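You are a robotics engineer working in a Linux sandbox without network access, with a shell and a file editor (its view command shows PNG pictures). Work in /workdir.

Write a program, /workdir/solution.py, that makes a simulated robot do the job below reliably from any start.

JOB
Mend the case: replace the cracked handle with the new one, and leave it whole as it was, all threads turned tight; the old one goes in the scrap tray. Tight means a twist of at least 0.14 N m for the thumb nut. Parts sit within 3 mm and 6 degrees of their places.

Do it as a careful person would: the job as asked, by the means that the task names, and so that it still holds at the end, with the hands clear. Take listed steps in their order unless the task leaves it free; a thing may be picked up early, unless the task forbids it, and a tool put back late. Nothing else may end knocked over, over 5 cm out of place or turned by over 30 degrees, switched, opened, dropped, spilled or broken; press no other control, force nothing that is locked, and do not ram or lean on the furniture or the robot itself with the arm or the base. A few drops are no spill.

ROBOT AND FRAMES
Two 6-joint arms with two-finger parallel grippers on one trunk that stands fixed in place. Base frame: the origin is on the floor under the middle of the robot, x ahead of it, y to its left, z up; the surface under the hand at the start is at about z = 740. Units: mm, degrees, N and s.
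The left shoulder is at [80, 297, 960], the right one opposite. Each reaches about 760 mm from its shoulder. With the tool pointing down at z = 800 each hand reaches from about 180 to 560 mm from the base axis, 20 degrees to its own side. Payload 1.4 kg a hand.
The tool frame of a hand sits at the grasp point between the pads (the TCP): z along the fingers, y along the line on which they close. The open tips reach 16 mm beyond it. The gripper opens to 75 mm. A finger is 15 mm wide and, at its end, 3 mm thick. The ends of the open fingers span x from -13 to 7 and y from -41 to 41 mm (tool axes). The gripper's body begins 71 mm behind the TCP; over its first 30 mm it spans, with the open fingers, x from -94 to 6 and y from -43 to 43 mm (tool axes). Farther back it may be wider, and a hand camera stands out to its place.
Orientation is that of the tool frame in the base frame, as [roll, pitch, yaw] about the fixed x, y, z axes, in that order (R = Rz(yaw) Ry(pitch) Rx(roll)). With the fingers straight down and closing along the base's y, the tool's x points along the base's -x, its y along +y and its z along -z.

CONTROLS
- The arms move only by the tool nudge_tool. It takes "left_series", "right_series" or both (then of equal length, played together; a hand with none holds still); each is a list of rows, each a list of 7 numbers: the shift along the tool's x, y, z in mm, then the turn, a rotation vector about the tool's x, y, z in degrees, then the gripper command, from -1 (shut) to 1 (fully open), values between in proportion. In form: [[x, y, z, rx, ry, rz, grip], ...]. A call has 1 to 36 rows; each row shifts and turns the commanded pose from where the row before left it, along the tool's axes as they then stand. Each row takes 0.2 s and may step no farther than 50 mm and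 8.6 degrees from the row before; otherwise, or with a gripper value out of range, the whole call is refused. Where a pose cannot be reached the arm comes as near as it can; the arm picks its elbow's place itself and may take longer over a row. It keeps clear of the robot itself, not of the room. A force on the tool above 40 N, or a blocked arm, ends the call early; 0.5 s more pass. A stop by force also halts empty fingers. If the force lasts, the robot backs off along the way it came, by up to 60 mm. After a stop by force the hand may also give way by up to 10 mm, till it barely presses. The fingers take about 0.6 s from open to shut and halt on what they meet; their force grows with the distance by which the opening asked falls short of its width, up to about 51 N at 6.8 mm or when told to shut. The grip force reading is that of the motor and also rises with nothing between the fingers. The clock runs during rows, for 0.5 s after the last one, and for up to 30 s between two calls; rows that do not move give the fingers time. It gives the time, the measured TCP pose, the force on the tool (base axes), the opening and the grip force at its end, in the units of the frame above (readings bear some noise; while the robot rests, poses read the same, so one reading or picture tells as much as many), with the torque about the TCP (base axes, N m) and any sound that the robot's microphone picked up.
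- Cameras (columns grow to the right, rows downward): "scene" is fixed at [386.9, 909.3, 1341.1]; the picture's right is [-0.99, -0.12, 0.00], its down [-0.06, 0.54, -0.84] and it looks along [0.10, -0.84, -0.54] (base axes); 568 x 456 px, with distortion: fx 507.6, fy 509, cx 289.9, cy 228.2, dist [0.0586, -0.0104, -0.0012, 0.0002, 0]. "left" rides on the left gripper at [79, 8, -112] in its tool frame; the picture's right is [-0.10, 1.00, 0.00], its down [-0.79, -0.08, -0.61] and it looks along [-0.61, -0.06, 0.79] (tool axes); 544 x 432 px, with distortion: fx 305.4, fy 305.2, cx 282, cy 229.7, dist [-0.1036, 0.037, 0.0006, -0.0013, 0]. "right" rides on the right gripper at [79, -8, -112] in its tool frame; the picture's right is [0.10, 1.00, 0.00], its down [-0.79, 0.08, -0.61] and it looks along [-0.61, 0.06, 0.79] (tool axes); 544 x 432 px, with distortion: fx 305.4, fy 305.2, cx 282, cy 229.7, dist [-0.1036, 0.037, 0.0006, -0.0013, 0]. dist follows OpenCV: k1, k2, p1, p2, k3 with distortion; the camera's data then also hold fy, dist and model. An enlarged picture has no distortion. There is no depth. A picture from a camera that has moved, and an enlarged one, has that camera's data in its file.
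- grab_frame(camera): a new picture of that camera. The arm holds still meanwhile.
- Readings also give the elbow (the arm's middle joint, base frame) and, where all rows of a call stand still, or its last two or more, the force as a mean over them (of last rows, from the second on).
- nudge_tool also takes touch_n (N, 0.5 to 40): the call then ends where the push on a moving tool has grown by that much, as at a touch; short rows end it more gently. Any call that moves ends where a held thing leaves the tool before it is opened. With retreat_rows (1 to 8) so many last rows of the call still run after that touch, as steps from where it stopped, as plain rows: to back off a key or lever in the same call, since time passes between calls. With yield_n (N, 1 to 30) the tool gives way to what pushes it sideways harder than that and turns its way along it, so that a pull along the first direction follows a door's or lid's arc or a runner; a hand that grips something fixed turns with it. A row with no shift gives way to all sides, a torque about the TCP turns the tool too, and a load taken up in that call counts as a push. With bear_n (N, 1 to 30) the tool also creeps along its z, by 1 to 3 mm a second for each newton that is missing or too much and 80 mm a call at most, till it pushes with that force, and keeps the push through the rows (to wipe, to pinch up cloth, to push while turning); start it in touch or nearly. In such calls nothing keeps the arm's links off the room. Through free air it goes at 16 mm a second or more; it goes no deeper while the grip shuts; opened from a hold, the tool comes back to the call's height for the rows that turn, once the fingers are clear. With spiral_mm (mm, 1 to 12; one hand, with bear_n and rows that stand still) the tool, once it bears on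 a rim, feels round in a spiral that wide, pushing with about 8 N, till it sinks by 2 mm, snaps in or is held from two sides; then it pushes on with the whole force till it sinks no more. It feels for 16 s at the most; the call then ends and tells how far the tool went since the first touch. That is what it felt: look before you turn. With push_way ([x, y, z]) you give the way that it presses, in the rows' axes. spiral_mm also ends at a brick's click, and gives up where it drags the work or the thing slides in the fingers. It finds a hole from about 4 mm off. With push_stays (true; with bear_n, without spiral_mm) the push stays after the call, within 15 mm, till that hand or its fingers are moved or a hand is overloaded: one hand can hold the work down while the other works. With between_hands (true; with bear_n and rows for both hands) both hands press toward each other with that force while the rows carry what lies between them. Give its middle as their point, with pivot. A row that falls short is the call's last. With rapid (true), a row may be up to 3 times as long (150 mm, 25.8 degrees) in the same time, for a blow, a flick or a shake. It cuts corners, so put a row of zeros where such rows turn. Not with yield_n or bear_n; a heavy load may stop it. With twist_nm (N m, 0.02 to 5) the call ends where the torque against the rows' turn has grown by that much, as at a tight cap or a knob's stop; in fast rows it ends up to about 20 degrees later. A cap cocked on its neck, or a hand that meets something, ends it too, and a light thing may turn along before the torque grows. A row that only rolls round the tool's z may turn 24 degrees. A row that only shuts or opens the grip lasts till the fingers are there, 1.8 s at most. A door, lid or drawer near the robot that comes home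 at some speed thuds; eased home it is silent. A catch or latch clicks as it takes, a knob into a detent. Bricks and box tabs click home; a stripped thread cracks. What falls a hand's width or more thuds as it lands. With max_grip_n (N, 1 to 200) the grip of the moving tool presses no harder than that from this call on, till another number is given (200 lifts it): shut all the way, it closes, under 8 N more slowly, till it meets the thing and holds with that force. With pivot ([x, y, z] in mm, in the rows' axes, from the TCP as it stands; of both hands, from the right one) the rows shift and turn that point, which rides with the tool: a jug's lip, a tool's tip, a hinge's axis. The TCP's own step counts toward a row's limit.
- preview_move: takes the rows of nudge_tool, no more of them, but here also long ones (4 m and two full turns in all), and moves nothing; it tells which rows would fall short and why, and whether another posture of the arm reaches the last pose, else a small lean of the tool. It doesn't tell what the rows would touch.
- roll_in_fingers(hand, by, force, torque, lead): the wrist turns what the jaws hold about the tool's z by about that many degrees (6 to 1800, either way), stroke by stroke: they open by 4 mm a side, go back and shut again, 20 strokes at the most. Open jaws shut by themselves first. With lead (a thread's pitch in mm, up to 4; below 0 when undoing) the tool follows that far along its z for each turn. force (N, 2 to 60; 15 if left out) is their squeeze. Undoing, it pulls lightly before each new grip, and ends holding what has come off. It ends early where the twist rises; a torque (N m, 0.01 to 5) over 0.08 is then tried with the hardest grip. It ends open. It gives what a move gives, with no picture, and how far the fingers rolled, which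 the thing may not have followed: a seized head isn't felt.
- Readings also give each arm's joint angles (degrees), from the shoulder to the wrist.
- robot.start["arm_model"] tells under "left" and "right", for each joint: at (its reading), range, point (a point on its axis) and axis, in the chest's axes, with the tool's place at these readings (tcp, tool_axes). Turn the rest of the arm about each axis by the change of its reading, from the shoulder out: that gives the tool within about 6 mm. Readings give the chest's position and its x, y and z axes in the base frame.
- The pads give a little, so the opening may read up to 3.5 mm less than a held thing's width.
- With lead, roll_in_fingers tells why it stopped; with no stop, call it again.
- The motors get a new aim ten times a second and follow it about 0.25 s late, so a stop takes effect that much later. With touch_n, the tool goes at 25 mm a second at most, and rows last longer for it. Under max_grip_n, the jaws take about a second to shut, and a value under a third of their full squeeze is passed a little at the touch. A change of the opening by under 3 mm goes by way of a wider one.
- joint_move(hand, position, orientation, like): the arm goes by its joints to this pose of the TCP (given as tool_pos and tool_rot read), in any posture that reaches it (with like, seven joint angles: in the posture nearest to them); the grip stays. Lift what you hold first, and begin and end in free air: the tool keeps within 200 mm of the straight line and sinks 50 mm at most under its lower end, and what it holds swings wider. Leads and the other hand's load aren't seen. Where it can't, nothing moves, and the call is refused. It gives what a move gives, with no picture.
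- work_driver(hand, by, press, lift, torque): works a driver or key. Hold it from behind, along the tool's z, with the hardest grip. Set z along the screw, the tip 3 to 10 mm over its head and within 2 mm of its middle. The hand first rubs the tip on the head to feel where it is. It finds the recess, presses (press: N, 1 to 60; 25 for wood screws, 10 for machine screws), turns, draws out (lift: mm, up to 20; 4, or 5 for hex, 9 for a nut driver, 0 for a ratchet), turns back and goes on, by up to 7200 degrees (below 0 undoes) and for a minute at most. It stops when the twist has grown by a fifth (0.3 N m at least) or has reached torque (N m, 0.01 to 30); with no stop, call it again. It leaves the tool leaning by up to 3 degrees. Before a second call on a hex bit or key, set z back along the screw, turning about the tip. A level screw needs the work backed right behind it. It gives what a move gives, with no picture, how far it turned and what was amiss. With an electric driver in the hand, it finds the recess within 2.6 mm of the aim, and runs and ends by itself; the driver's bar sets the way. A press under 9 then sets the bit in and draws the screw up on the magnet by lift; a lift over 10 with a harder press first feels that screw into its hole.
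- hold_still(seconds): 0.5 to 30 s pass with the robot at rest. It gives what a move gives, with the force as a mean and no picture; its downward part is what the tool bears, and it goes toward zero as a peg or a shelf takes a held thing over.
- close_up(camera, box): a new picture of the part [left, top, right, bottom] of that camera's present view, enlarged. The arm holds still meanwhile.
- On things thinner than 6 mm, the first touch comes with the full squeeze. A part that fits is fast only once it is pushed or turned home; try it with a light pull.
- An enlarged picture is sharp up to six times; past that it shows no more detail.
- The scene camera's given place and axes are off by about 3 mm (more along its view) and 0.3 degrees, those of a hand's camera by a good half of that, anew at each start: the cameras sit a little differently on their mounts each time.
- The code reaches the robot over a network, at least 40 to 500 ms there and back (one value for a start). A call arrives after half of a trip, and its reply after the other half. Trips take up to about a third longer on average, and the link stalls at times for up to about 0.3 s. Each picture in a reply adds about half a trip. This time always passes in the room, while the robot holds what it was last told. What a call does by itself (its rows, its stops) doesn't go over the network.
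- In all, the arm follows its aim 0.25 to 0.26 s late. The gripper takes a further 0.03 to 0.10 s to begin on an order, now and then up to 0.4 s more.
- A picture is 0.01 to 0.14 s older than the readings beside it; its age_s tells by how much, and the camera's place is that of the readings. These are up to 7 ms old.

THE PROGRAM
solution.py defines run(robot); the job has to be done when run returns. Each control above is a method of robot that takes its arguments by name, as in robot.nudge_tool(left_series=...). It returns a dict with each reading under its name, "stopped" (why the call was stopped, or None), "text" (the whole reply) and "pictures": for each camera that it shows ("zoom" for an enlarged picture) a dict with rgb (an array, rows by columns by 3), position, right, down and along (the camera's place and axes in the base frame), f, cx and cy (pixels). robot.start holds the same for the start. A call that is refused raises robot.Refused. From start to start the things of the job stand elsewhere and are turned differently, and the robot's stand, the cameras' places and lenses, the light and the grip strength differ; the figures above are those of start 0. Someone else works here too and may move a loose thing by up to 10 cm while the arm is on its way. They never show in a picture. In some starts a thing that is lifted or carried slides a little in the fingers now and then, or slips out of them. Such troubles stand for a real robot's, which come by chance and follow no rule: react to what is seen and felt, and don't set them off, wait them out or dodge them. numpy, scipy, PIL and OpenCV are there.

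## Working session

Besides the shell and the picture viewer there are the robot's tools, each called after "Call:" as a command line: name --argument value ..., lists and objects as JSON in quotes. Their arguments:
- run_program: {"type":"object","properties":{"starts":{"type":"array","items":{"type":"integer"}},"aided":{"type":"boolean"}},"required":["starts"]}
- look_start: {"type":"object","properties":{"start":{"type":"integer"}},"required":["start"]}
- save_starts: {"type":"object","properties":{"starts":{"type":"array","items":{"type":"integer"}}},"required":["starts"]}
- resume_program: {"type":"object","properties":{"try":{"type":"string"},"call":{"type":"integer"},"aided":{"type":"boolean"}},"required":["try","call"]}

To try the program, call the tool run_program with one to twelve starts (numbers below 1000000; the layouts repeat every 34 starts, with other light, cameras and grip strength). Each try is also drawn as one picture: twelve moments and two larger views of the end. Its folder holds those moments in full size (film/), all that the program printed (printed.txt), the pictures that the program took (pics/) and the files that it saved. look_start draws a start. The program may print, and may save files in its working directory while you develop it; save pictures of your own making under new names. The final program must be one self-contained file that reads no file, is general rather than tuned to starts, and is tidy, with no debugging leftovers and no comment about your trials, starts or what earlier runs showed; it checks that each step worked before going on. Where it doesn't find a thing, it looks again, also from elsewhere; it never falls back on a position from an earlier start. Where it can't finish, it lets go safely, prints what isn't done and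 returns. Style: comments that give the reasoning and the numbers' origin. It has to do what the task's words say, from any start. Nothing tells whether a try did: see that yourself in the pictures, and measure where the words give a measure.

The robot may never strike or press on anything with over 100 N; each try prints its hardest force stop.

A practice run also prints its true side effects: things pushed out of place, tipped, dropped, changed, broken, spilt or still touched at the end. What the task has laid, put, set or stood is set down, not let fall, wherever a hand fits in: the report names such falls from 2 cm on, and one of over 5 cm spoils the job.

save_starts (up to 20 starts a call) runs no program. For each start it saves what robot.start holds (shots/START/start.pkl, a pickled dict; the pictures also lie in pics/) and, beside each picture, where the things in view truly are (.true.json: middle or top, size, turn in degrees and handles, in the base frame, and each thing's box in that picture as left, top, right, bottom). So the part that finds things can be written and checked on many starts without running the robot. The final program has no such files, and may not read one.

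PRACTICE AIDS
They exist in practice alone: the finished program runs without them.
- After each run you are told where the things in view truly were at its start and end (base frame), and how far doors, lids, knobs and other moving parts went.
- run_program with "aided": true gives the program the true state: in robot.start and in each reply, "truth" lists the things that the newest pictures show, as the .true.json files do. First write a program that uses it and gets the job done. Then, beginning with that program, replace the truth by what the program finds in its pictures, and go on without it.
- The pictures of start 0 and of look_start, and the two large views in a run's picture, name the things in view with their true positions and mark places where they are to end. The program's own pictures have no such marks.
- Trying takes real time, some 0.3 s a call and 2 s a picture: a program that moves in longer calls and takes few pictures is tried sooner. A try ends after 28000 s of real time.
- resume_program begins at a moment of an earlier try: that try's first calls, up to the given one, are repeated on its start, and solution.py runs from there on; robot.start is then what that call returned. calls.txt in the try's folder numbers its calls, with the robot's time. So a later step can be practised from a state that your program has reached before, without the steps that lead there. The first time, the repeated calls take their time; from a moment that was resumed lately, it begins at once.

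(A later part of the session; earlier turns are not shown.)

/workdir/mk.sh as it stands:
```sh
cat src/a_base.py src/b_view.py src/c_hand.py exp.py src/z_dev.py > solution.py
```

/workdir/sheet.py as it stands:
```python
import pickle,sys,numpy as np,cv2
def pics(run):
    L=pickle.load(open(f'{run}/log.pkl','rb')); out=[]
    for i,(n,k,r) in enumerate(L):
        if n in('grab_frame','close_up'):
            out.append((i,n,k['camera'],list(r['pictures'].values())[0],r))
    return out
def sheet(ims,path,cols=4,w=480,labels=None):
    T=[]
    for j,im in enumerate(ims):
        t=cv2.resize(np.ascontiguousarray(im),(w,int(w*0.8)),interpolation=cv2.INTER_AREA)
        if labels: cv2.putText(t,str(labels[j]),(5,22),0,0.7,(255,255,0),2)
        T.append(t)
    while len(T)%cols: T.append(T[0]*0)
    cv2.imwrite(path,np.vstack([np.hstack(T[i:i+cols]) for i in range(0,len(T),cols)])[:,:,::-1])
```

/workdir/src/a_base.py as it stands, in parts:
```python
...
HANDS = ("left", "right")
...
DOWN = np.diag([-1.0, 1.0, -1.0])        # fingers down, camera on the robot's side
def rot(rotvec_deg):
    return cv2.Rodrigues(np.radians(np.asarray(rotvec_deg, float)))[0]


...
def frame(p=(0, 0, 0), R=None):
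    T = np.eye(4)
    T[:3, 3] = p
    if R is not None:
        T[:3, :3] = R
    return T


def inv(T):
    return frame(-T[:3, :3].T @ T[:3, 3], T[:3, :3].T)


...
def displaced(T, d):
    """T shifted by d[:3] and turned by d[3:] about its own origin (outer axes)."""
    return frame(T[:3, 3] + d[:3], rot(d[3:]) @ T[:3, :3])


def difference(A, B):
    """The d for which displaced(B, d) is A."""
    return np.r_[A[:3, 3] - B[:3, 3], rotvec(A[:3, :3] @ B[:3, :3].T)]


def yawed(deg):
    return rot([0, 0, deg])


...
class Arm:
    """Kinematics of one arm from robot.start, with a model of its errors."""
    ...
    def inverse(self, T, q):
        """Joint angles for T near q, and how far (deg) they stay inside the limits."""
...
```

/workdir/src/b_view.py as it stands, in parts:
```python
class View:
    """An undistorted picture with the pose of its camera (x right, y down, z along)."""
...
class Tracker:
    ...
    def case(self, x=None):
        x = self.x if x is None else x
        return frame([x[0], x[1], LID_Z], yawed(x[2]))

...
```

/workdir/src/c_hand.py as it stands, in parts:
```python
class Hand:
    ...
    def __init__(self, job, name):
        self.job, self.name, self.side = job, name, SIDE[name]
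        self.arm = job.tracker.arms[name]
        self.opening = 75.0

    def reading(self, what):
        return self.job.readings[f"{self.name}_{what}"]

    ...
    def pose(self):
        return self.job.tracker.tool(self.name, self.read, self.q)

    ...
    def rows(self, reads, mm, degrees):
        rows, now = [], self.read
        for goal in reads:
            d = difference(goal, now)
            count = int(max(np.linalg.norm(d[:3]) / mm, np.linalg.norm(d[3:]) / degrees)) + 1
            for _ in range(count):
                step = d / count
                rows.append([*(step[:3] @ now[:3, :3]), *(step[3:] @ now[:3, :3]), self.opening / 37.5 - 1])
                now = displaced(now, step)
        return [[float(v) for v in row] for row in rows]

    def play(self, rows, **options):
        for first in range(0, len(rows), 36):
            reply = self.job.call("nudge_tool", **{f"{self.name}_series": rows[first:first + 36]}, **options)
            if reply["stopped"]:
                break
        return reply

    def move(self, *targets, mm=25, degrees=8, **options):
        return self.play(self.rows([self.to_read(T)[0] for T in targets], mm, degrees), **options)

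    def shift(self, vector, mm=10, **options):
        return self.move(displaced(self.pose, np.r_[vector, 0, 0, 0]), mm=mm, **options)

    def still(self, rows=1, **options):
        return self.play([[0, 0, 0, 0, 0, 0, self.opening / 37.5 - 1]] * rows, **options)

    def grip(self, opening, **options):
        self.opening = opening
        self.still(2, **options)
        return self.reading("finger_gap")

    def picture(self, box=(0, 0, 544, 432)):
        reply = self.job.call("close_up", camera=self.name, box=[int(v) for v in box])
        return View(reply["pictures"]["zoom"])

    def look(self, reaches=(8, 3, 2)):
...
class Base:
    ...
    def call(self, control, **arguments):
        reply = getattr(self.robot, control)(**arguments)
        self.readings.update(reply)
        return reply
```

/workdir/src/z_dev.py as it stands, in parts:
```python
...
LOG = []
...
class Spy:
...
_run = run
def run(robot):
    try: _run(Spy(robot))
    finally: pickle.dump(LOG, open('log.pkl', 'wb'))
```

Call:
run_program --starts '[2]' --aided true

```text
start 2: the program ran to its end; ended at 66 s after 59 calls; force stops 0; side effects: none; picture: runs/007_start2/film.png
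truly, at the start (base frame, mm): handle middle [432.0, 291.0, 765.0], turned 4.0 degrees; thumb nut middle [415.0, 100.0, 853.0], turned -90.0 degrees; thumb nut middle [415.0, -100.0, 853.0], turned -90.0 degrees; cracked handle middle [415.0, 0.0, 865.0], turned -90.0 degrees; scrap tray top [365.0, -245.0, 744.0], turned -90.0 degrees; scrap tray middle [365.0, -245.0, 755.0], turned -90.0 degrees; case middle [413.0, 0.0, 796.0], turned -90.0 degrees; leather ring middle [305.0, -440.0, 746.0], turned -90.0 degrees; leather ring middle [385.0, -440.0, 746.0], turned -90.0 degrees; steel washer middle [465.0, -432.0, 744.0], turned -90.0 degrees; leaflet middle [676.0, -93.0, 873.0], turned -104.0 degrees; rubber end cap middle [290.0, -525.0, 759.0], turned -90.0 degrees; leather ring middle [370.0, -515.0, 746.0], turned -90.0 degrees; plug stand middle [290.0, -525.0, 748.0], turned -90.0 degrees
truly, at the end (base frame, mm): handle middle [432.0, 291.0, 765.0], turned 4.0 degrees; thumb nut middle [415.0, 100.0, 854.0], turned -89.0 degrees; thumb nut middle [415.0, -100.0, 853.0], turned -90.0 degrees; cracked handle middle [415.0, 0.0, 865.0], turned -90.0 degrees; scrap tray top [365.0, -245.0, 744.0], turned -90.0 degrees; case middle [413.0, 0.0, 796.0], turned -90.0 degrees; scrap tray middle [365.0, -245.0, 755.0], turned -90.0 degrees; leather ring middle [305.0, -440.0, 746.0], turned -90.0 degrees; leaflet middle [676.0, -93.0, 873.0], turned -104.0 degrees; leather ring middle [385.0, -440.0, 746.0], turned -90.0 degrees; rubber end cap middle [290.0, -525.0, 759.0], turned -90.0 degrees; steel washer middle [465.0, -432.0, 744.0], turned -90.0 degrees; plug stand middle [290.0, -525.0, 748.0], turned -90.0 degrees; leather ring middle [370.0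, -515.0, 746.0], turned -90.0 degrees; maul head middle [460.0, -515.0, 770.0], turned -90.0 degrees
 796.0], -90.0, 0)]
#42 nudge_ l  t 48.1 [414.8, 98.4, 871.3] [179.1, -0.9, -179.9] F [9.5, -2.1, 0.8] M -0.11 gap 18.5 52.9  
   AT [ -0.09 101.53  25.53] [ 0.6   0.07 -0.39]
   TRUTH [('thumb', [415.0, 100.0, 854.0], -150.0, 0), ('thumb', [415.0, -100.0, 853.0], -90.0, 0), ('case', [413.0, 0.0, 796.0], -90.0, 0)]
#43 nudge_ l  t 50.0 [415.1, 98.3, 870.8] [178.9, -0.4, -149.4] F [10.0, -3.1, 0.7] M -0.07 gap 18.5 53.3  
   AT [ -1.2  101.6   25.69] [ 0.46 -0.04 30.12]
   TRUTH [('thumb', [415.0, 100.0, 854.0], -119.0, 0), ('thumb', [415.0, -100.0, 853.0], -90.0, 0), ('case', [413.0, 0.0, 796.0], -90.0, 0)]
#44 nudge_ l  t 51.5 [416.3, 99.4, 869.8] [178.6, 0.0, -119.6] F [2.0, 0.2, 1.3] M -0.04 gap 18.5 52.6  
   AT [ -1.24 102.01  25.48] [ 0.52  0.17 59.92]
   TRUTH [('thumb', [415.0, 100.0, 854.0], -89.0, 0), ('thumb', [415.0, -100.0, 853.0], -90.0, 0), ('case', [413.0, 0.0, 796.0], -90.0, 0)]
#45 pic l
   look 28 [ 0.54  0.76  0.29  0.09  0.   -0.14]
#46 pic l
#47 nudge_ l  t 52.7 [415.8, 99.0, 870.1] [178.6, 0.0, -119.7] F [1.3, 0.6, -2.1] M -0.03 gap 18.5 53.3  
   AT [ -1.28 102.12  26.55] [ 0.54  0.19 59.55]
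   TRUTH [('thumb', [415.0, 100.0, 854.0], -89.0, 0), ('thumb', [415.0, -100.0, 853.0], -90.0, 0), ('case', [413.0, 0.0, 796.0], -90.0, 0)]
#48 nudge_ l  t 53.6 [416.0, 99.0, 870.0] [178.7, 0.0, -119.7] F [6.2, -0.9, 0.9] M -0.02 gap 18.5 53.3  
#49 nudge_ l  t 54.8 [415.9, 94.5, 870.8] [179.1, -1.3, -118.9] F [1.8, -0.6, 0.1] M 0.0 gap 31.9 0.0  
#50 nudge_ l  t 58.7 [414.4, 97.8, 873.5] [-179.5, -0.3, 121.2] F [-3.6, 0.8, -1.4] M 0.08 gap 31.9 0.1  
#51 pic l
   look 48 [ 0.14 -0.29 -0.41 -0.03 -0.05  0.05]
#52 nudge_ l  t 59.7 [412.4, 99.0, 871.7] [-179.2, -0.5, 120.4] F [2.4, -1.4, -0.9] M 0.04 gap 31.9 0.0  
#53 nudge_ l  t 60.6 [413.1, 99.4, 874.0] [-179.7, -0.7, 120.4] F [6.4, -3.6, 0.8] M -0.01 gap 31.9 0.0  
#54 nudge_ l  t 61.4 [413.6, 99.4, 873.4] [-179.7, -0.7, 120.4] F [-0.1, 0.1, 0.3] M -0.02 gap 31.9 0.0  
#55 nudge_ l  t 62.2 [412.8, 101.3, 871.3] [-179.3, -1.2, 120.8] F [-6.1, 4.0, -0.6] M -0.06 gap 31.9 0.1  
#56 nudge_ l  t 63.1 [413.2, 99.3, 869.9] [-179.7, -1.0, 120.5] F [2.6, -1.6, 0.2] M 0.0 gap 31.9 0.0  
#57 nudge_ l  t 63.9 [412.8, 100.5, 870.2] [-179.5, -1.2, 120.6] F [-2.7, 0.8, -1.6] M 0.07 gap 31.9 0.0  
#58 nudge_ l  t 64.8 [412.7, 99.6, 870.3] [-179.4, -1.0, 120.6] F [0.7, -0.4, -0.7] M -0.03 gap 31.9 0.0  
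#59 nudge_ l  t 65.6 [413.3, 100.0, 871.3] [-179.4, -1.0, 120.6] F [-0.9, -0.2, -0.5] M 0.03 gap 31.9 0.1
```

```bash
cd /workdir; cat runs/007_start2/printed.txt | sed 's/  */ /g' | cut -c1-200 | sed -n 14,120p
```

```text
#10 pic l
 look 46 [-0.03 -0.14 -0.57 0.03 -0.03 0.12]
 AT [-0.16 99.91 24.88] [ -0.16 0.16 -60.12]
#11 nudge_ l t 11.7 [414.3, 100.1, 870.5] [-179.8, -0.7, 120.1] F [2.5, -1.5, -0.7] M 0.03 gap 18.9 52.4 
 AT [ 1.14 100.31 24.65] [ 0.21 -0.27 -60.42]
#12 nudge_ l t 13.2 [414.8, 100.4, 870.9] [179.8, -1.0, 150.2] F [4.6, -1.5, 0.1] M -0.05 gap 18.9 53.6 
 AT [ 0.66 101.95 24.91] [ 0.24 0.01 -30.33]
 TRUTH [('thumb', [415.0, 100.0, 853.0], -60.0, 0), ('thumb', [415.0, -100.0, 853.0], -90.0, 0), ('case', [413.0, 0.0, 796.0], -90.0, 0)]
#13 nudge_ l t 14.6 [414.4, 98.8, 870.1] [179.1, -1.3, -179.8] F [1.2, -0.3, 0.8] M -0.05 gap 18.9 53.2 
 AT [ -1.08 100.92 24.29] [ 0.43 0.5 -0.33]
 TRUTH [('thumb', [415.0, 100.0, 853.0], -30.0, 0), ('thumb', [415.0, -100.0, 853.0], -90.0, 0), ('case', [413.0, 0.0, 796.0], -90.0, 0)]
#14 nudge_ l t 16.0 [415.0, 99.0, 869.9] [178.8, -0.4, -149.3] F [3.2, -1.4, 0.8] M -0.05 gap 18.9 52.7 
 AT [ -1.8 100.83 24.71] [ 0.37 0.04 30.17]
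 TRUTH [('thumb', [415.0, 100.0, 853.0], 0.0, 0), ('thumb', [415.0, -100.0, 853.0], -90.0, 0), ('case', [413.0, 0.0, 796.0], -90.0, 0)]
#15 nudge_ l t 17.6 [416.4, 99.8, 869.8] [178.5, 0.1, -119.4] F [5.6, -2.5, 0.4] M 0.0 gap 18.9 52.8 
 AT [ -1.33 100.59 25.34] [ 0.46 0.21 60.08]
 TRUTH [('thumb', [415.0, 100.0, 853.0], 30.0, 0), ('thumb', [415.0, -100.0, 853.0], -90.0, 0), ('case', [413.0, 0.0, 796.0], -90.0, 0)]
#16 pic l
 look 28 [-0.35 0.97 -0.37 0.29 0.09 -0.19]
#17 pic l
#18 nudge_ l t 18.8 [416.0, 99.6, 869.7] [178.5, 0.1, -119.4] F [1.3, 0.5, -0.4] M -0.03 gap 18.9 52.8 
 AT [ -2.18 101.78 25.57] [ 0.75 0.16 59.79]
 TRUTH [('thumb', [415.0, 100.0, 853.0], 30.0, 0), ('thumb', [415.0, -100.0, 853.0], -90.0, 0), ('case', [413.0, 0.0, 796.0], -90.0, 0)]
#19 nudge_ l t 19.7 [415.7, 98.8, 869.6] [178.6, 0.1, -119.3] F [3.2, -0.2, 0.1] M -0.06 gap 18.9 53.6 
#20 nudge_ l t 20.9 [416.4, 97.2, 870.6] [179.0, -0.3, -119.2] F [0.4, -0.7, -0.3] M -0.04 gap 31.8 0.1 
#21 nudge_ l t 24.9 [415.1, 96.7, 875.5] [-179.4, 0.1, 121.5] F [2.6, -1.0, -0.2] M 0.02 gap 31.8 0.1 
#22 pic l
 look 48 [-0.19 -0.17 -0.5 0.02 0.03 0.18]
#23 nudge_ l t 25.9 [413.8, 99.1, 873.2] [-179.4, -0.5, 120.3] F [-2.2, 1.2, -0.3] M -0.02 gap 31.8 0.0 
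#24 nudge_ l t 26.8 [413.7, 99.6, 872.9] [-179.7, -0.7, 120.4] F [-4.4, 3.3, -0.8] M -0.07 gap 31.8 0.1 
#25 nudge_ l t 27.6 [413.8, 99.7, 872.1] [-179.7, -0.6, 120.4] F [1.4, 0.4, -0.2] M 0.0 gap 31.8 0.1 
 AT [ 0.43 99.87 26.13] [ 0.02 -0.27 -60.07]
#26 nudge_ l t 28.8 [414.5, 100.2, 871.6] [-179.8, -0.6, 120.4] F [0.7, 0.3, 0.3] M -0.03 gap 18.5 53.0 
 AT [ 1.12 100.38 25.64] [ 0.11 -0.32 -60.07]
#27 nudge_ l t 30.3 [414.5, 99.6, 871.9] [179.6, -0.9, 149.8] F [1.9, -0.2, -0.1] M -0.07 gap 18.5 53.4 
 AT [ 0.33 101.22 25.83] [ 0.42 -0.11 -30.67]
 TRUTH [('thumb', [415.0, 100.0, 853.0], 60.0, 0), ('thumb', [415.0, -100.0, 853.0], -90.0, 0), ('case', [413.0, 0.0, 796.0], -90.0, 0)]
#28 nudge_ l t 31.8 [414.8, 100.3, 871.4] [179.2, -1.2, -179.2] F [-7.1, 4.0, 0.3] M -0.06 gap 18.5 52.9 
 AT [ -0.71 102.81 25.54] [0.39 0.41 0.32]
 TRUTH [('thumb', [415.0, 100.0, 853.0], 90.0, 0), ('thumb', [415.0, -100.0, 853.0], -90.0, 0), ('case', [413.0, 0.0, 796.0], -90.0, 0)]
#29 nudge_ l t 33.2 [415.3, 98.5, 871.5] [178.9, -0.5, -150.0] F [4.8, -1.4, 1.8] M -0.09 gap 18.5 52.8 
 AT [ -1.59 100.94 26.21] [ 0.36 0.1 29.53]
 TRUTH [('thumb', [415.0, 100.0, 854.0], 120.0, 0), ('thumb', [415.0, -100.0, 853.0], -90.0, 0), ('case', [413.0, 0.0, 796.0], -90.0, 0)]
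#30 nudge_ l t 34.7 [415.5, 98.7, 870.2] [178.4, 0.0, -119.5] F [-5.7, 3.1, -0.3] M -0.08 gap 18.5 52.9 
 AT [ -2.57 100.26 25.62] [ 0.65 0.33 60.03]
 TRUTH [('thumb', [415.0, 100.0, 854.0], 150.0, 0), ('thumb', [415.0, -100.0, 853.0], -90.0, 0), ('case', [413.0, 0.0, 796.0], -90.0, 0)]
#31 pic l
 look 30 [ 0.75 1.8 0.73 0.05 0.08 -0.06]
#32 pic l
#33 nudge_ l t 36.0 [415.5, 98.6, 870.7] [178.5, -0.1, -119.5] F [0.0, 1.1, -1.0] M -0.03 gap 18.5 52.9 
 AT [ -1.89 102.02 27.29] [ 0.56 0.4 59.81]
 TRUTH [('thumb', [415.0, 100.0, 854.0], 150.0, 0), ('thumb', [415.0, -100.0, 853.0], -90.0, 0), ('case', [413.0, 0.0, 796.0], -90.0, 0)]
#34 nudge_ l t 36.8 [415.5, 98.5, 870.3] [178.5, -0.1, -119.5] F [-1.2, 1.7, 1.6] M -0.01 gap 18.5 52.6 
#35 nudge_ l t 38.0 [418.7, 96.0, 871.2] [179.5, -0.4, -119.5] F [-0.2, 1.0, 0.9] M -0.02 gap 32.5 0.0 
#36 nudge_ l t 42.1 [413.7, 96.1, 868.8] [-179.1, -0.6, 121.9] F [7.2, -4.1, 0.4] M 0.02 gap 32.5 0.0 
#37 pic l
 look 47 [ 0.04 0.07 -0.34 0.11 -0.04 0.15]
#38 nudge_ l t 43.2 [412.7, 98.5, 871.2] [-179.4, -0.7, 120.2] F [4.1, -1.8, 0.6] M 0.05 gap 32.5 0.0 
#39 nudge_ l t 44.0 [413.2, 99.4, 871.1] [-179.4, -0.8, 120.3] F [1.1, -1.6, 0.2] M 0.0 gap 32.5 0.0 
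 AT [ 0.08 99.95 25.06] [ -0.03 0.04 -60.18]
#40 nudge_ l t 45.2 [414.6, 100.4, 871.3] [-179.9, -0.9, 120.2] F [0.8, -1.1, 1.0] M -0.02 gap 18.5 53.0 
 AT [ 1.47 100.98 25.29] [ 0.48 -0.12 -60.28]
#41 nudge_ l t 46.7 [414.6, 100.4, 871.0] [179.7, -1.0, 150.2] F [-3.7, 3.1, 0.4] M -0.03 gap 18.5 52.9 
 AT [ 0.85 102.56 24.94] [ 0.46 -0.02 -30.28]
 TRUTH [('thumb', [415.0, 100.0, 854.0], -180.0, 0), ('thumb', [415.0, -100.0, 853.0], -90.0, 0), ('case', [413.0, 0.0, 796.0], -90.0, 0)]
#42 nudge_ l t 48.1 [414.8, 98.4, 871.3] [179.1, -0.9, -179.9] F [9.5, -2.1, 0.8] M -0.11 gap 18.5 52.9 
 AT [ -0.09 101.53 25.53] [ 0.6 0.07 -0.39]
 TRUTH [('thumb', [415.0, 100.0, 854.0], -150.0, 0), ('thumb', [415.0, -100.0, 853.0], -90.0, 0), ('case', [413.0, 0.0, 796.0], -90.0, 0)]
#43 nudge_ l t 50.0 [415.1, 98.3, 870.8] [178.9, -0.4, -149.4] F [10.0, -3.1, 0.7] M -0.07 gap 18.5 53.3 
 AT [ -1.2 101.6 25.69] [ 0.46 -0.04 30.12]
 TRUTH [('thumb', [415.0, 100.0, 854.0], -119.0, 0), ('thumb', [415.0, -100.0, 853.0], -90.0, 0), ('case', [413.0, 0.0, 796.0], -90.0, 0)]
#44 nudge_ l t 51.5 [416.3, 99.4, 869.8] [178.6, 0.0, -119.6] F [2.0, 0.2, 1.3] M -0.04 gap 18.5 52.6 
 AT [ -1.24 102.01 25.48] [ 0.52 0.17 59.92]
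 TRUTH [('thumb', [415.0, 100.0, 854.0], -89.0, 0), ('thumb', [415.0, -100.0, 853.0], -90.0, 0), ('case', [413.0, 0.0, 796.0], -90.0, 0)]
#45 pic l
 look 28 [ 0.54 0.76 0.29 0.09 0. -0.14]
#46 pic l
#47 nudge_ l t 52.7 [415.8, 99.0, 870.1] [178.6, 0.0, -119.7] F [1.3, 0.6, -2.1] M -0.03 gap 18.5 53.3 
 AT [ -1.28 102.12 26.55] [ 0.54 0.19 59.55]
 TRUTH [('thumb', [415.0, 100.0, 854.0], -89.0, 0), ('thumb', [415.0, -100.0, 853.0], -90.0, 0), ('case', [413.0, 0.0, 796.0], -90.0, 0)]
#48 nudge_ l t 53.6 [416.0, 99.0, 870.0] [178.7, 0.0, -119.7] F [6.2, -0.9, 0.9] M -0.02 gap 18.5 53.3 
#49 nudge_ l t 54.8 [415.9, 94.5, 870.8] [179.1, -1.3, -118.9] F [1.8, -0.6, 0.1] M 0.0 gap 31.9 0.0 
#50 nudge_ l t 58.7 [414.4, 97.8, 873.5] [-179.5, -0.3, 121.2] F [-3.6, 0.8, -1.4] M 0.08 gap 31.9 0.1 
#51 pic l
 look 48 [ 0.14 -0.29 -0.41 -0.03 -0.05 0.05]
#52 nudge_ l t 59.7 [412.4, 99.0, 871.7] [-179.2, -0.5, 120.4] F [2.4, -1.4, -0.9] M 0.04 gap 31.9 0.0 
#53 nudge_ l t 60.6 [413.1, 99.4, 874.0] [-179.7, -0.7, 120.4] F [6.4, -3.6, 0.8] M -0.01 gap 31.9 0.0 
#54 nudge_ l t 61.4 [413.6, 99.4, 873.4] [-179.7, -0.7, 120.4] F [-0.1, 0.1, 0.3] M -0.02 gap 31.9 0.0 
#55 nudge_ l t 62.2 [412.8, 101.3, 871.3] [-179.3, -1.2, 120.8] F [-6.1, 4.0, -0.6] M -0.06 gap 31.9 0.1 
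#56 nudge_ l t 63.1 [413.2, 99.3, 869.9] [-179.7, -1.0, 120.5] F [2.6, -1.6, 0.2] M 0.0 gap 31.9 0.0 
#57 nudge_ l t 63.9 [412.8, 100.5, 870.2] [-179.5, -1.2, 120.6] F [-2.7, 0.8, -1.6] M 0.07 gap 31.9 0.0 
#58 nudge_ l t 64.8 [412.7, 99.6, 870.3] [-179.4, -1.0, 120.6] F [0.7, -0.4, -0.7] M -0.03 gap 31.9 0.0 
#59 nudge_ l t 65.6 [413.3, 100.0, 871.3] [-179.4, -1.0, 120.6] F [-0.9, -0.2, -0.5] M 0.03 gap 31.9 0.1 
```

```bash
cd /workdir; python3 - <<'E'
s=open('src/c_hand.py').read()
s=s.replace('''        self.opening = 75.0
''','''        self.opening = 75.0
        self.aim = self.read                  # the commanded pose, as the arm would read it
''')
s=s.replace("rows, now = [], self.read","rows, now = [], self.aim")
s=s.replace('''            if reply["stopped"]:
                break
        return reply
''','''            if reply["stopped"] or "out of reach" in reply["text"]:
                self.aim = self.read
                break
            for row in rows[first:first + 36]:
                self.aim = self.aim @ frame(row[:3], rot(row[3:6]))
        return reply

    def sync(self):
        read = self.read
        self.job.call("joint_move", hand=self.name, position=self.reading("tool_pos"),
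                      orientation=self.reading("tool_rot"), like=self.reading("joint angles"))
        self.aim = read

    def land(self, target, mm=0.9, tries=8):
        for _ in range(tries):
            miss = difference(target, self.pose)
            if np.abs(miss[:3]).max() < mm:
                return True
            self.play(self.rows([displaced(self.aim, 0.7 * miss)], 10, 4))
        return False
''')
s=s.replace("return self.move(displaced(self.pose, np.r_[vector, 0, 0, 0]), mm=mm, **options)","return self.play(self.rows([displaced(self.aim, np.r_[vector, 0, 0, 0])], mm, 4), **options)")
open('src/c_hand.py','w').write(s)
s=open('src/z_dev.py').read()
s=s.replace("    try: _run(Spy(robot))\n    finally: pickle.dump(LOG, open('log.pkl', 'wb'))","    try: _run(Spy(robot))\n    finally:\n        pickle.dump(LOG, open('log.pkl', 'wb')); print('\\n' + ' ' * 2000)")
open('src/z_dev.py','w').write(s)
E
cat > exp.py <<'E'

def tr(j,names=('nut','case')): return [(t['name'][:2],t['centre'],t['yaw'],t['tilt']) for t in j.readings['truth'] if any(n in t['name'] for n in names) and 'centre' in t and t['centre'][1]>-50]
def run(robot):
    j=Base(robot); L,R=j.left,j.right; T=j.tracker; T.x[:3]=[415,0,0]
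    L.sync(); R.move(frame([270,-250,1000],DOWN))
    L.move(frame([400,60,1000],rot([0,-10,0])@DOWN)); L.look((24,12,6,3,2))
    nut=lambda z,yaw=0: T.case()@frame([0,100,z],yawed(yaw)@DOWN)@frame([0,1.8,0])
    def where(): return (inv(T.case())@L.pose@frame([0,-1.8,0]))[:3,3]
    L.opening=32
    L.move(nut(60,30)); L.look()
    L.move(nut(45,-90)); L.look()
    z=25.5
    L.move(nut(z,-90),mm=5); L.look()
    for k in range(20):
        L.land(nut(z,-90)); a=where()
        L.grip(0); b=where()
        L.move(*[nut(z+0.5*(y+90)/180,y) for y in range(-75,76,15)]); z+=0.46
        c=where(); L.shift([0,0,6]); L.still(3); d=where()
        print('>>',k,a,b,c,d,L.reading('ft_force'),L.reading('finger_gap'),tr(j))
        if d[2]-c[2]>3.5: break
        L.shift([0,0,-6])
        L.grip(32)
        L.move(*[nut(z+2,y) for y in range(60,-91,-15)],nut(z,-90))
    L.picture((220,120,340,240))
    L.shift([0,0,10]); L.look(); L.picture((220,120,340,240)); j.call('close_up',camera='scene',box=[220,200,300,280]); print('>>',tr(j))
    L.move(nut(z+12,0)); L.shift([25,0,0]); L.look(); L.picture((220,80,340,200)); j.call('close_up',camera='scene',box=[220,200,300,280]); print('>>',tr(j))
E
sh mk.sh
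```

```text
(no output)
```

Call:
run_program --starts '[2]' --aided true

```text
start 2: the program ran to its end; ended at 392 s after 226 calls; force stops 0; side effects: none; picture: runs/008_start2/film.png
truly, at the start (base frame, mm): handle middle [432.0, 291.0, 765.0], turned 4.0 degrees; thumb nut middle [415.0, 100.0, 853.0], turned -90.0 degrees; thumb nut middle [415.0, -100.0, 853.0], turned -90.0 degrees; cracked handle middle [415.0, 0.0, 865.0], turned -90.0 degrees; scrap tray top [365.0, -245.0, 744.0], turned -90.0 degrees; scrap tray middle [365.0, -245.0, 755.0], turned -90.0 degrees; case middle [413.0, 0.0, 796.0], turned -90.0 degrees; leather ring middle [305.0, -440.0, 746.0], turned -90.0 degrees; leather ring middle [385.0, -440.0, 746.0], turned -90.0 degrees; steel washer middle [465.0, -432.0, 744.0], turned -90.0 degrees; leaflet middle [676.0, -93.0, 873.0], turned -104.0 degrees; rubber end cap middle [290.0, -525.0, 759.0], turned -90.0 degrees; leather ring middle [370.0, -515.0, 746.0], turned -90.0 degrees; plug stand middle [290.0, -525.0, 748.0], turned -90.0 degrees
truly, at the end (base frame, mm): handle middle [432.0, 291.0, 765.0], turned 4.0 degrees; thumb nut middle [415.0, 100.0, 859.0], turned -32.0 degrees; thumb nut middle [415.0, -100.0, 853.0], turned -90.0 degrees; cracked handle middle [415.0, 0.0, 865.0], turned -90.0 degrees; scrap tray top [365.0, -245.0, 744.0], turned -90.0 degrees; case middle [414.0, 0.0, 796.0], turned -90.0 degrees; scrap tray middle [365.0, -245.0, 755.0], turned -90.0 degrees; leaflet middle [676.0, -93.0, 873.0], turned -104.0 degrees; leather ring middle [305.0, -440.0, 746.0], turned -90.0 degrees; leather ring middle [385.0, -440.0, 746.0], turned -90.0 degrees; rubber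 end cap middle [290.0, -525.0, 759.0], turned -90.0 degrees; steel washer middle [465.0, -432.0, 744.0], turned -90.0 degrees; plug stand middle [290.0, -525.0, 748.0], turned -90.0 degrees; leather ring middle [370.0, -515.0, 746.0], turned -90.0 degrees; maul head middle [460.0, -515.0, 770.0], turned -90.0 degrees
  0.17]
#220 pic l
#221 pic s
>> [('th', [415.0, 100.0, 859.0], -32.0, 0), ('ca', [414.0, 0.0, 796.0], -90.0, 0)]
#222 nudge_ l  t 389.6 [412.5, 100.8, 886.2] [179.3, -1.2, -179.7] F [6.8, -3.4, 0.2] M -0.03 gap 32.1 0.1  
#223 nudge_ l  t 390.9 [437.7, 100.2, 888.8] [179.6, -0.5, -179.4] F [-6.6, 2.1, -0.9] M 0.03 gap 32.1 0.1  
#224 pic l
   look 32 [ 0.94 -1.4   0.67 -0.02 -0.04 -0.04]
#225 pic l
#226 pic s
>> [('th', [415.0, 100.0, 859.0], -32.0, 0), ('ca', [414.0, 0.0, 796.0], -90.0, 0)]
```

```bash
cd /workdir; grep '>>' runs/008_start2/printed.txt | sed 's/  */ /g' | cut -c1-250 ;  python3 -c "
from sheet import *
P=pics('runs/008_start2')
a=P[-7:]
sheet([p[3]['rgb'] for p in a],'v/a.png',labels=[p[0] for p in a])"
```

```text
>> 0 [ 0.32 100.35 25.77] [-0.78 99.63 25.54] [ 0.24 99.6 26.21] [ -0.67 100. 26.01] [0.0, -0.3, -2.8] 18.5 [('th', [415.0, 100.0, 853.0], 74.0, 0), ('ca', [414.0, 0.0, 796.0], -90.0, 0)]
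>> 1 [ -0.28 100.33 26.29] [ -0.37 100.32 26.4 ] [ 0.13 99.9 26.13] [ -0.27 100.1 26.82] [-0.9, -0.5, -3.1] 18.0 [('th', [415.0, 100.0, 854.0], -121.0, 0), ('ca', [414.0, 0.0, 796.0], -90.0, 0)]
>> 2 [ 0.02 99.43 26.09] [-0.65 99.2 26.83] [ 0.34 100.2 26.84] [ -0.06 100.29 27.03] [0.4, -0.1, -1.0] 18.5 [('th', [415.0, 100.0, 854.0], 43.0, 0), ('ca', [414.0, 0.0, 796.0], -90.0, 0)]
>> 3 [ 0.34 100.25 26.39] [ -0.27 100.13 26.48] [ 0.03 99.99 26.14] [-0.36 99.8 26.32] [0.3, -1.2, -1.3] 18.4 [('th', [415.0, 100.0, 855.0], -152.0, 0), ('ca', [414.0, 0.0, 796.0], -90.0, 0)]
>> 4 [ 0.74 99.34 26.9 ] [-0.54 99.09 28.32] [ 0.25 99.78 28.33] [-0.16 99.97 28.22] [-1.0, -0.2, 0.2] 18.4 [('th', [415.0, 100.0, 855.0], 13.0, 0), ('ca', [414.0, 0.0, 796.0], -90.0, 0)]
>> 5 [ 0.75 99.84 27.2 ] [-0.46 99.21 27.39] [ 0.34 100.7 27.23] [ -0.16 100.49 27.11] [-1.1, 0.9, -3.3] 18.4 [('th', [415.0, 100.0, 856.0], 177.0, 0), ('ca', [414.0, 0.0, 796.0], -90.0, 0)]
>> 6 [-0.45 99.7 28.62] [-0.74 99.18 30.11] [ 0.85 100.99 30.07] [-0.23 99.95 30.07] [0.8, -1.2, 0.4] 18.5 [('th', [415.0, 100.0, 856.0], -18.0, 0), ('ca', [414.0, 0.0, 796.0], -90.0, 0)]
>> 7 [ 0.35 99.11 28.39] [-0.55 99.61 28.2 ] [-0.35 99.06 28.14] [ -0.16 100.08 28.14] [-0.3, 0.7, 0.2] 18.2 [('th', [415.0, 100.0, 857.0], 147.0, 0), ('ca', [414.0, 0.0, 796.0], -90.0, 0)]
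>> 8 [-0.04 99.5 28.71] [-0.45 99.91 28.6 ] [ 0.14 100.68 28.08] [ -0.06 100.48 28.66] [-1.9, 0.2, 0.2] 18.8 [('th', [415.0, 100.0, 857.0], -48.0, 0), ('ca', [414.0, 0.0, 796.0], -90.0, 0)]
>> 9 [ 0.06 99.39 29.51] [-0.34 99.3 29.6 ] [ 1.05 100.9 29.58] [ -0.25 100.56 29.26] [0.3, -0.9, -0.5] 18.1 [('th', [415.0, 100.0, 858.0], 118.0, 0), ('ca', [414.0, 0.0, 796.0], -90.0, 0)]
>> 10 [ -0.05 100.3 29.41] [ -0.14 100.09 30.02] [ 0.28 99.05 30.09] [ 0.06 100.47 29.68] [-1.4, -0.4, 0.6] 19.0 [('th', [416.0, 100.0, 858.0], -78.0, 0), ('ca', [414.0, 0.0, 796.0], -90.0, 0)]
>> 11 [ -0.45 100.29 30.59] [ -0.24 100.29 30.71] [ 0.98 100.39 31.38] [ -0.04 100.57 31.06] [-1.3, 0.8, -1.9] 18.0 [('th', [416.0, 100.0, 858.0], 87.0, 0), ('ca', [414.0, 0.0, 796.0], -90.0, 0)]
>> 12 [ 0.47 100.4 31.14] [ -0.13 100.08 32.31] [ 0.78 100.06 31.99] [ 0.38 99.95 32.08] [2.6, -0.4, 0.4] 18.5 [('th', [416.0, 100.0, 859.0], -109.0, 0), ('ca', [414.0, 0.0, 796.0], -90.0, 0)]
>> 13 [ 0.67 99.71 30.9 ] [-0.64 99.58 31.48] [ 0.47 99.66 30.78] [ 0.18 100.15 31.97] [-1.1, 1.7, 0.1] 18.5 [('th', [416.0, 101.0, 860.0], 56.0, 1), ('ca', [414.0, 0.0, 796.0], -90.0, 0)]
>> 14 [ -0.34 100.18 31.41] [ -0.63 100.18 31.53] [ 1.07 100.08 31.21] [ -0.22 100.34 33.28] [-0.7, 0.9, -0.8] 18.5 [('th', [415.0, 100.0, 861.0], -139.0, 1), ('ca', [414.0, 0.0, 796.0], -90.0, 0)]
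>> 15 [-0.22 99.68 33.29] [-0.21 99.35 34.99] [ 0. 98.93 33.77] [-0.5 99.93 34.86] [-1.0, -0.2, 0.5] 18.4 [('th', [415.0, 100.0, 860.0], 26.0, 1), ('ca', [414.0, 0.0, 796.0], -90.0, 0)]
>> 16 [-0.12 99.67 32.11] [-0.62 99.06 32.61] [ 0.68 100.17 32.29] [ -0.43 100.55 32.17] [-0.2, 0.1, -0.3] 18.4 [('th', [415.0, 100.0, 859.0], -170.0, 1), ('ca', [414.0, 0.0, 796.0], -90.0, 0)]
>> 17 [ 0.47 100.1 32.78] [-0.81 99.67 32.77] [ 0.78 100.29 31.78] [ 0.09 100.16 33.46] [0.9, -1.1, 0.2] 18.4 [('th', [415.0, 100.0, 860.0], -5.0, 0), ('ca', [414.0, 0.0, 796.0], -90.0, 0)]
>> 18 [ -0.13 100.08 33.09] [ -0.02 100.17 33.21] [ 0.28 100.47 32.17] [ -0.23 100.85 33. ] [-0.2, 0.1, -0.1] 18.5 [('th', [415.0, 100.0, 859.0], 160.0, 0), ('ca', [414.0, 0.0, 796.0], -90.0, 0)]
>> 19 [ -0.11 100.67 34.72] [ -0.71 100.25 35. ] [ 0.3 99.95 34.21] [ -0.3 100.04 34.99] [-0.4, 0.5, 0.2] 18.2 [('th', [415.0, 100.0, 860.0], -32.0, 1), ('ca', [414.0, 0.0, 796.0], -90.0, 0)]
>> [('th', [415.0, 100.0, 859.0], -32.0, 0), ('ca', [414.0, 0.0, 796.0], -90.0, 0)]
>> [('th', [415.0, 100.0, 859.0], -32.0, 0), ('ca', [414.0, 0.0, 796.0], -90.0, 0)]
```

View /workdir/v/a.png

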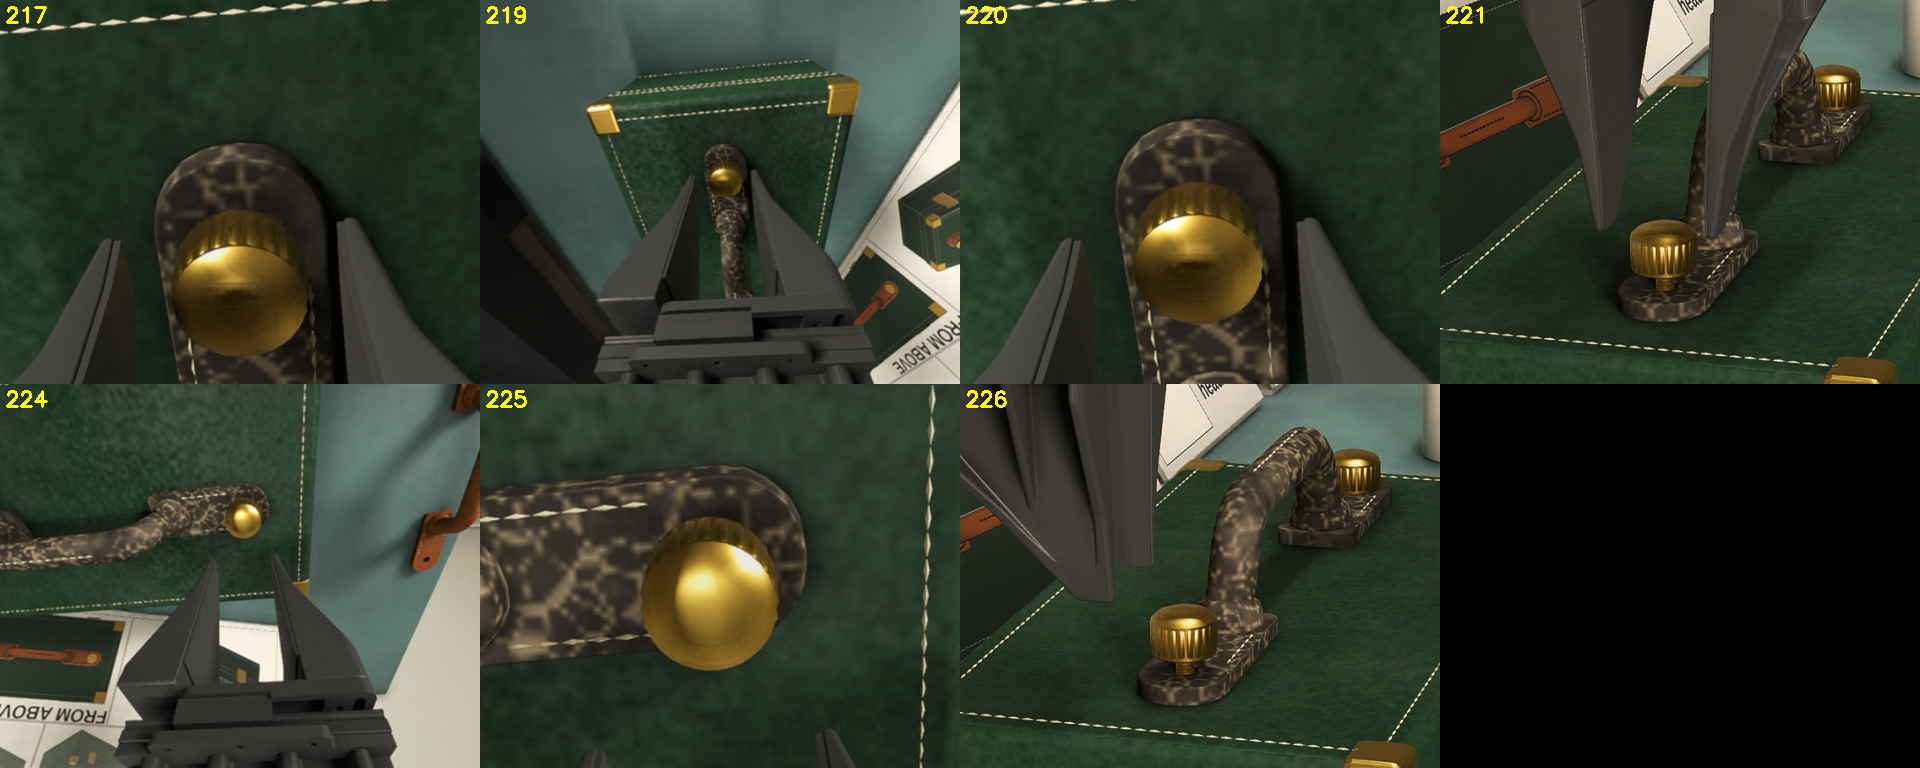

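```bash
cd /workdir; cat > a5.py <<'E'
exec(open('src/a_base.py').read()+open('src/b_view.py').read())
import pickle
np.set_printoptions(suppress=True,precision=2,linewidth=200)
M={'left':[],'right':[]}
for s in range(34):
    st=pickle.load(open(f'shots/{s}/start.pkl','rb'))
    for h in HANDS:
        p=st['pictures'][h]; v=View(p); read=frame(st[h+'_tool_pos'],Rotation.from_euler('xyz',st[h+'_tool_rot'],degrees=True).as_matrix())
        m=inv(read)@v.read; M[h].append(np.r_[m[:3,3],m[:3,2],m[:3,0],p['f'],p['cx'],p['cy'],p['rgb'].shape[:2]])
for h in HANDS:
    A=np.array(M[h]); print(h,A.mean(0),A.std(0),A.min(0),A.max(0),sep='\n')
arm=Arm(st,'left')
print('strokes')
for r in (390,430,465,480,505,520,545):
    out=[]
    for phi in (0,10,15,20,25,30):
        ok=[]
        for psi in range(-115,116,5):
            R=yawed(psi)@rot([0,-phi,0])@DOWN
            T=frame([60+r,300,858],R)@frame([0,0,-11])
            q,m=arm.inverse(T,[0,40,70,60,90,psi])
            if m>5 and q[2]>32: ok.append(psi)
        run=0
        while run+5 in ok and 0 in ok: run+=5
        out.append(f'{phi}:{2*run}')
    print(r,out)
E
python3 a5.py
```

```text
left
[  78.96    7.67 -111.31   -0.61   -0.06    0.79   -0.1     1.      0.    305.4   282.    229.7   432.    544.  ]
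[0.61 0.76 0.21 0.   0.   0.   0.   0.   0.   0.   0.   0.   0.   0.  ]
[  77.9     6.5  -111.76   -0.61   -0.06    0.79   -0.1     1.     -0.    305.4   282.    229.7   432.    544.  ]
[  79.97    9.13 -110.8    -0.61   -0.06    0.79   -0.1     1.      0.    305.4   282.    229.7   432.    544.  ]
right
[  79.02   -7.72 -112.28   -0.61    0.06    0.79    0.1     1.      0.    305.4   282.    229.7   432.    544.  ]
[0.39 0.27 0.2  0.   0.   0.   0.   0.   0.   0.   0.   0.   0.   0.  ]
[  78.41   -8.35 -112.65   -0.61    0.06    0.79    0.1     0.99   -0.    305.4   282.    229.7   432.    544.  ]
[  80.26   -7.31 -111.69   -0.61    0.06    0.79    0.1     1.      0.    305.4   282.    229.7   432.    544.  ]
strokes
390 ['0:230', '10:220', '15:220', '20:210', '25:210', '30:200']
430 ['0:230', '10:220', '15:220', '20:210', '25:210', '30:200']
465 ['0:0', '10:220', '15:220', '20:210', '25:200', '30:190']
480 ['0:0', '10:220', '15:220', '20:200', '25:190', '30:180']
505 ['0:0', '10:170', '15:170', '20:170', '25:170', '30:170']
520 ['0:0', '10:0', '15:100', '20:140', '25:150', '30:150']
545 ['0:0', '10:0', '15:0', '20:60', '25:100', '30:120']
```

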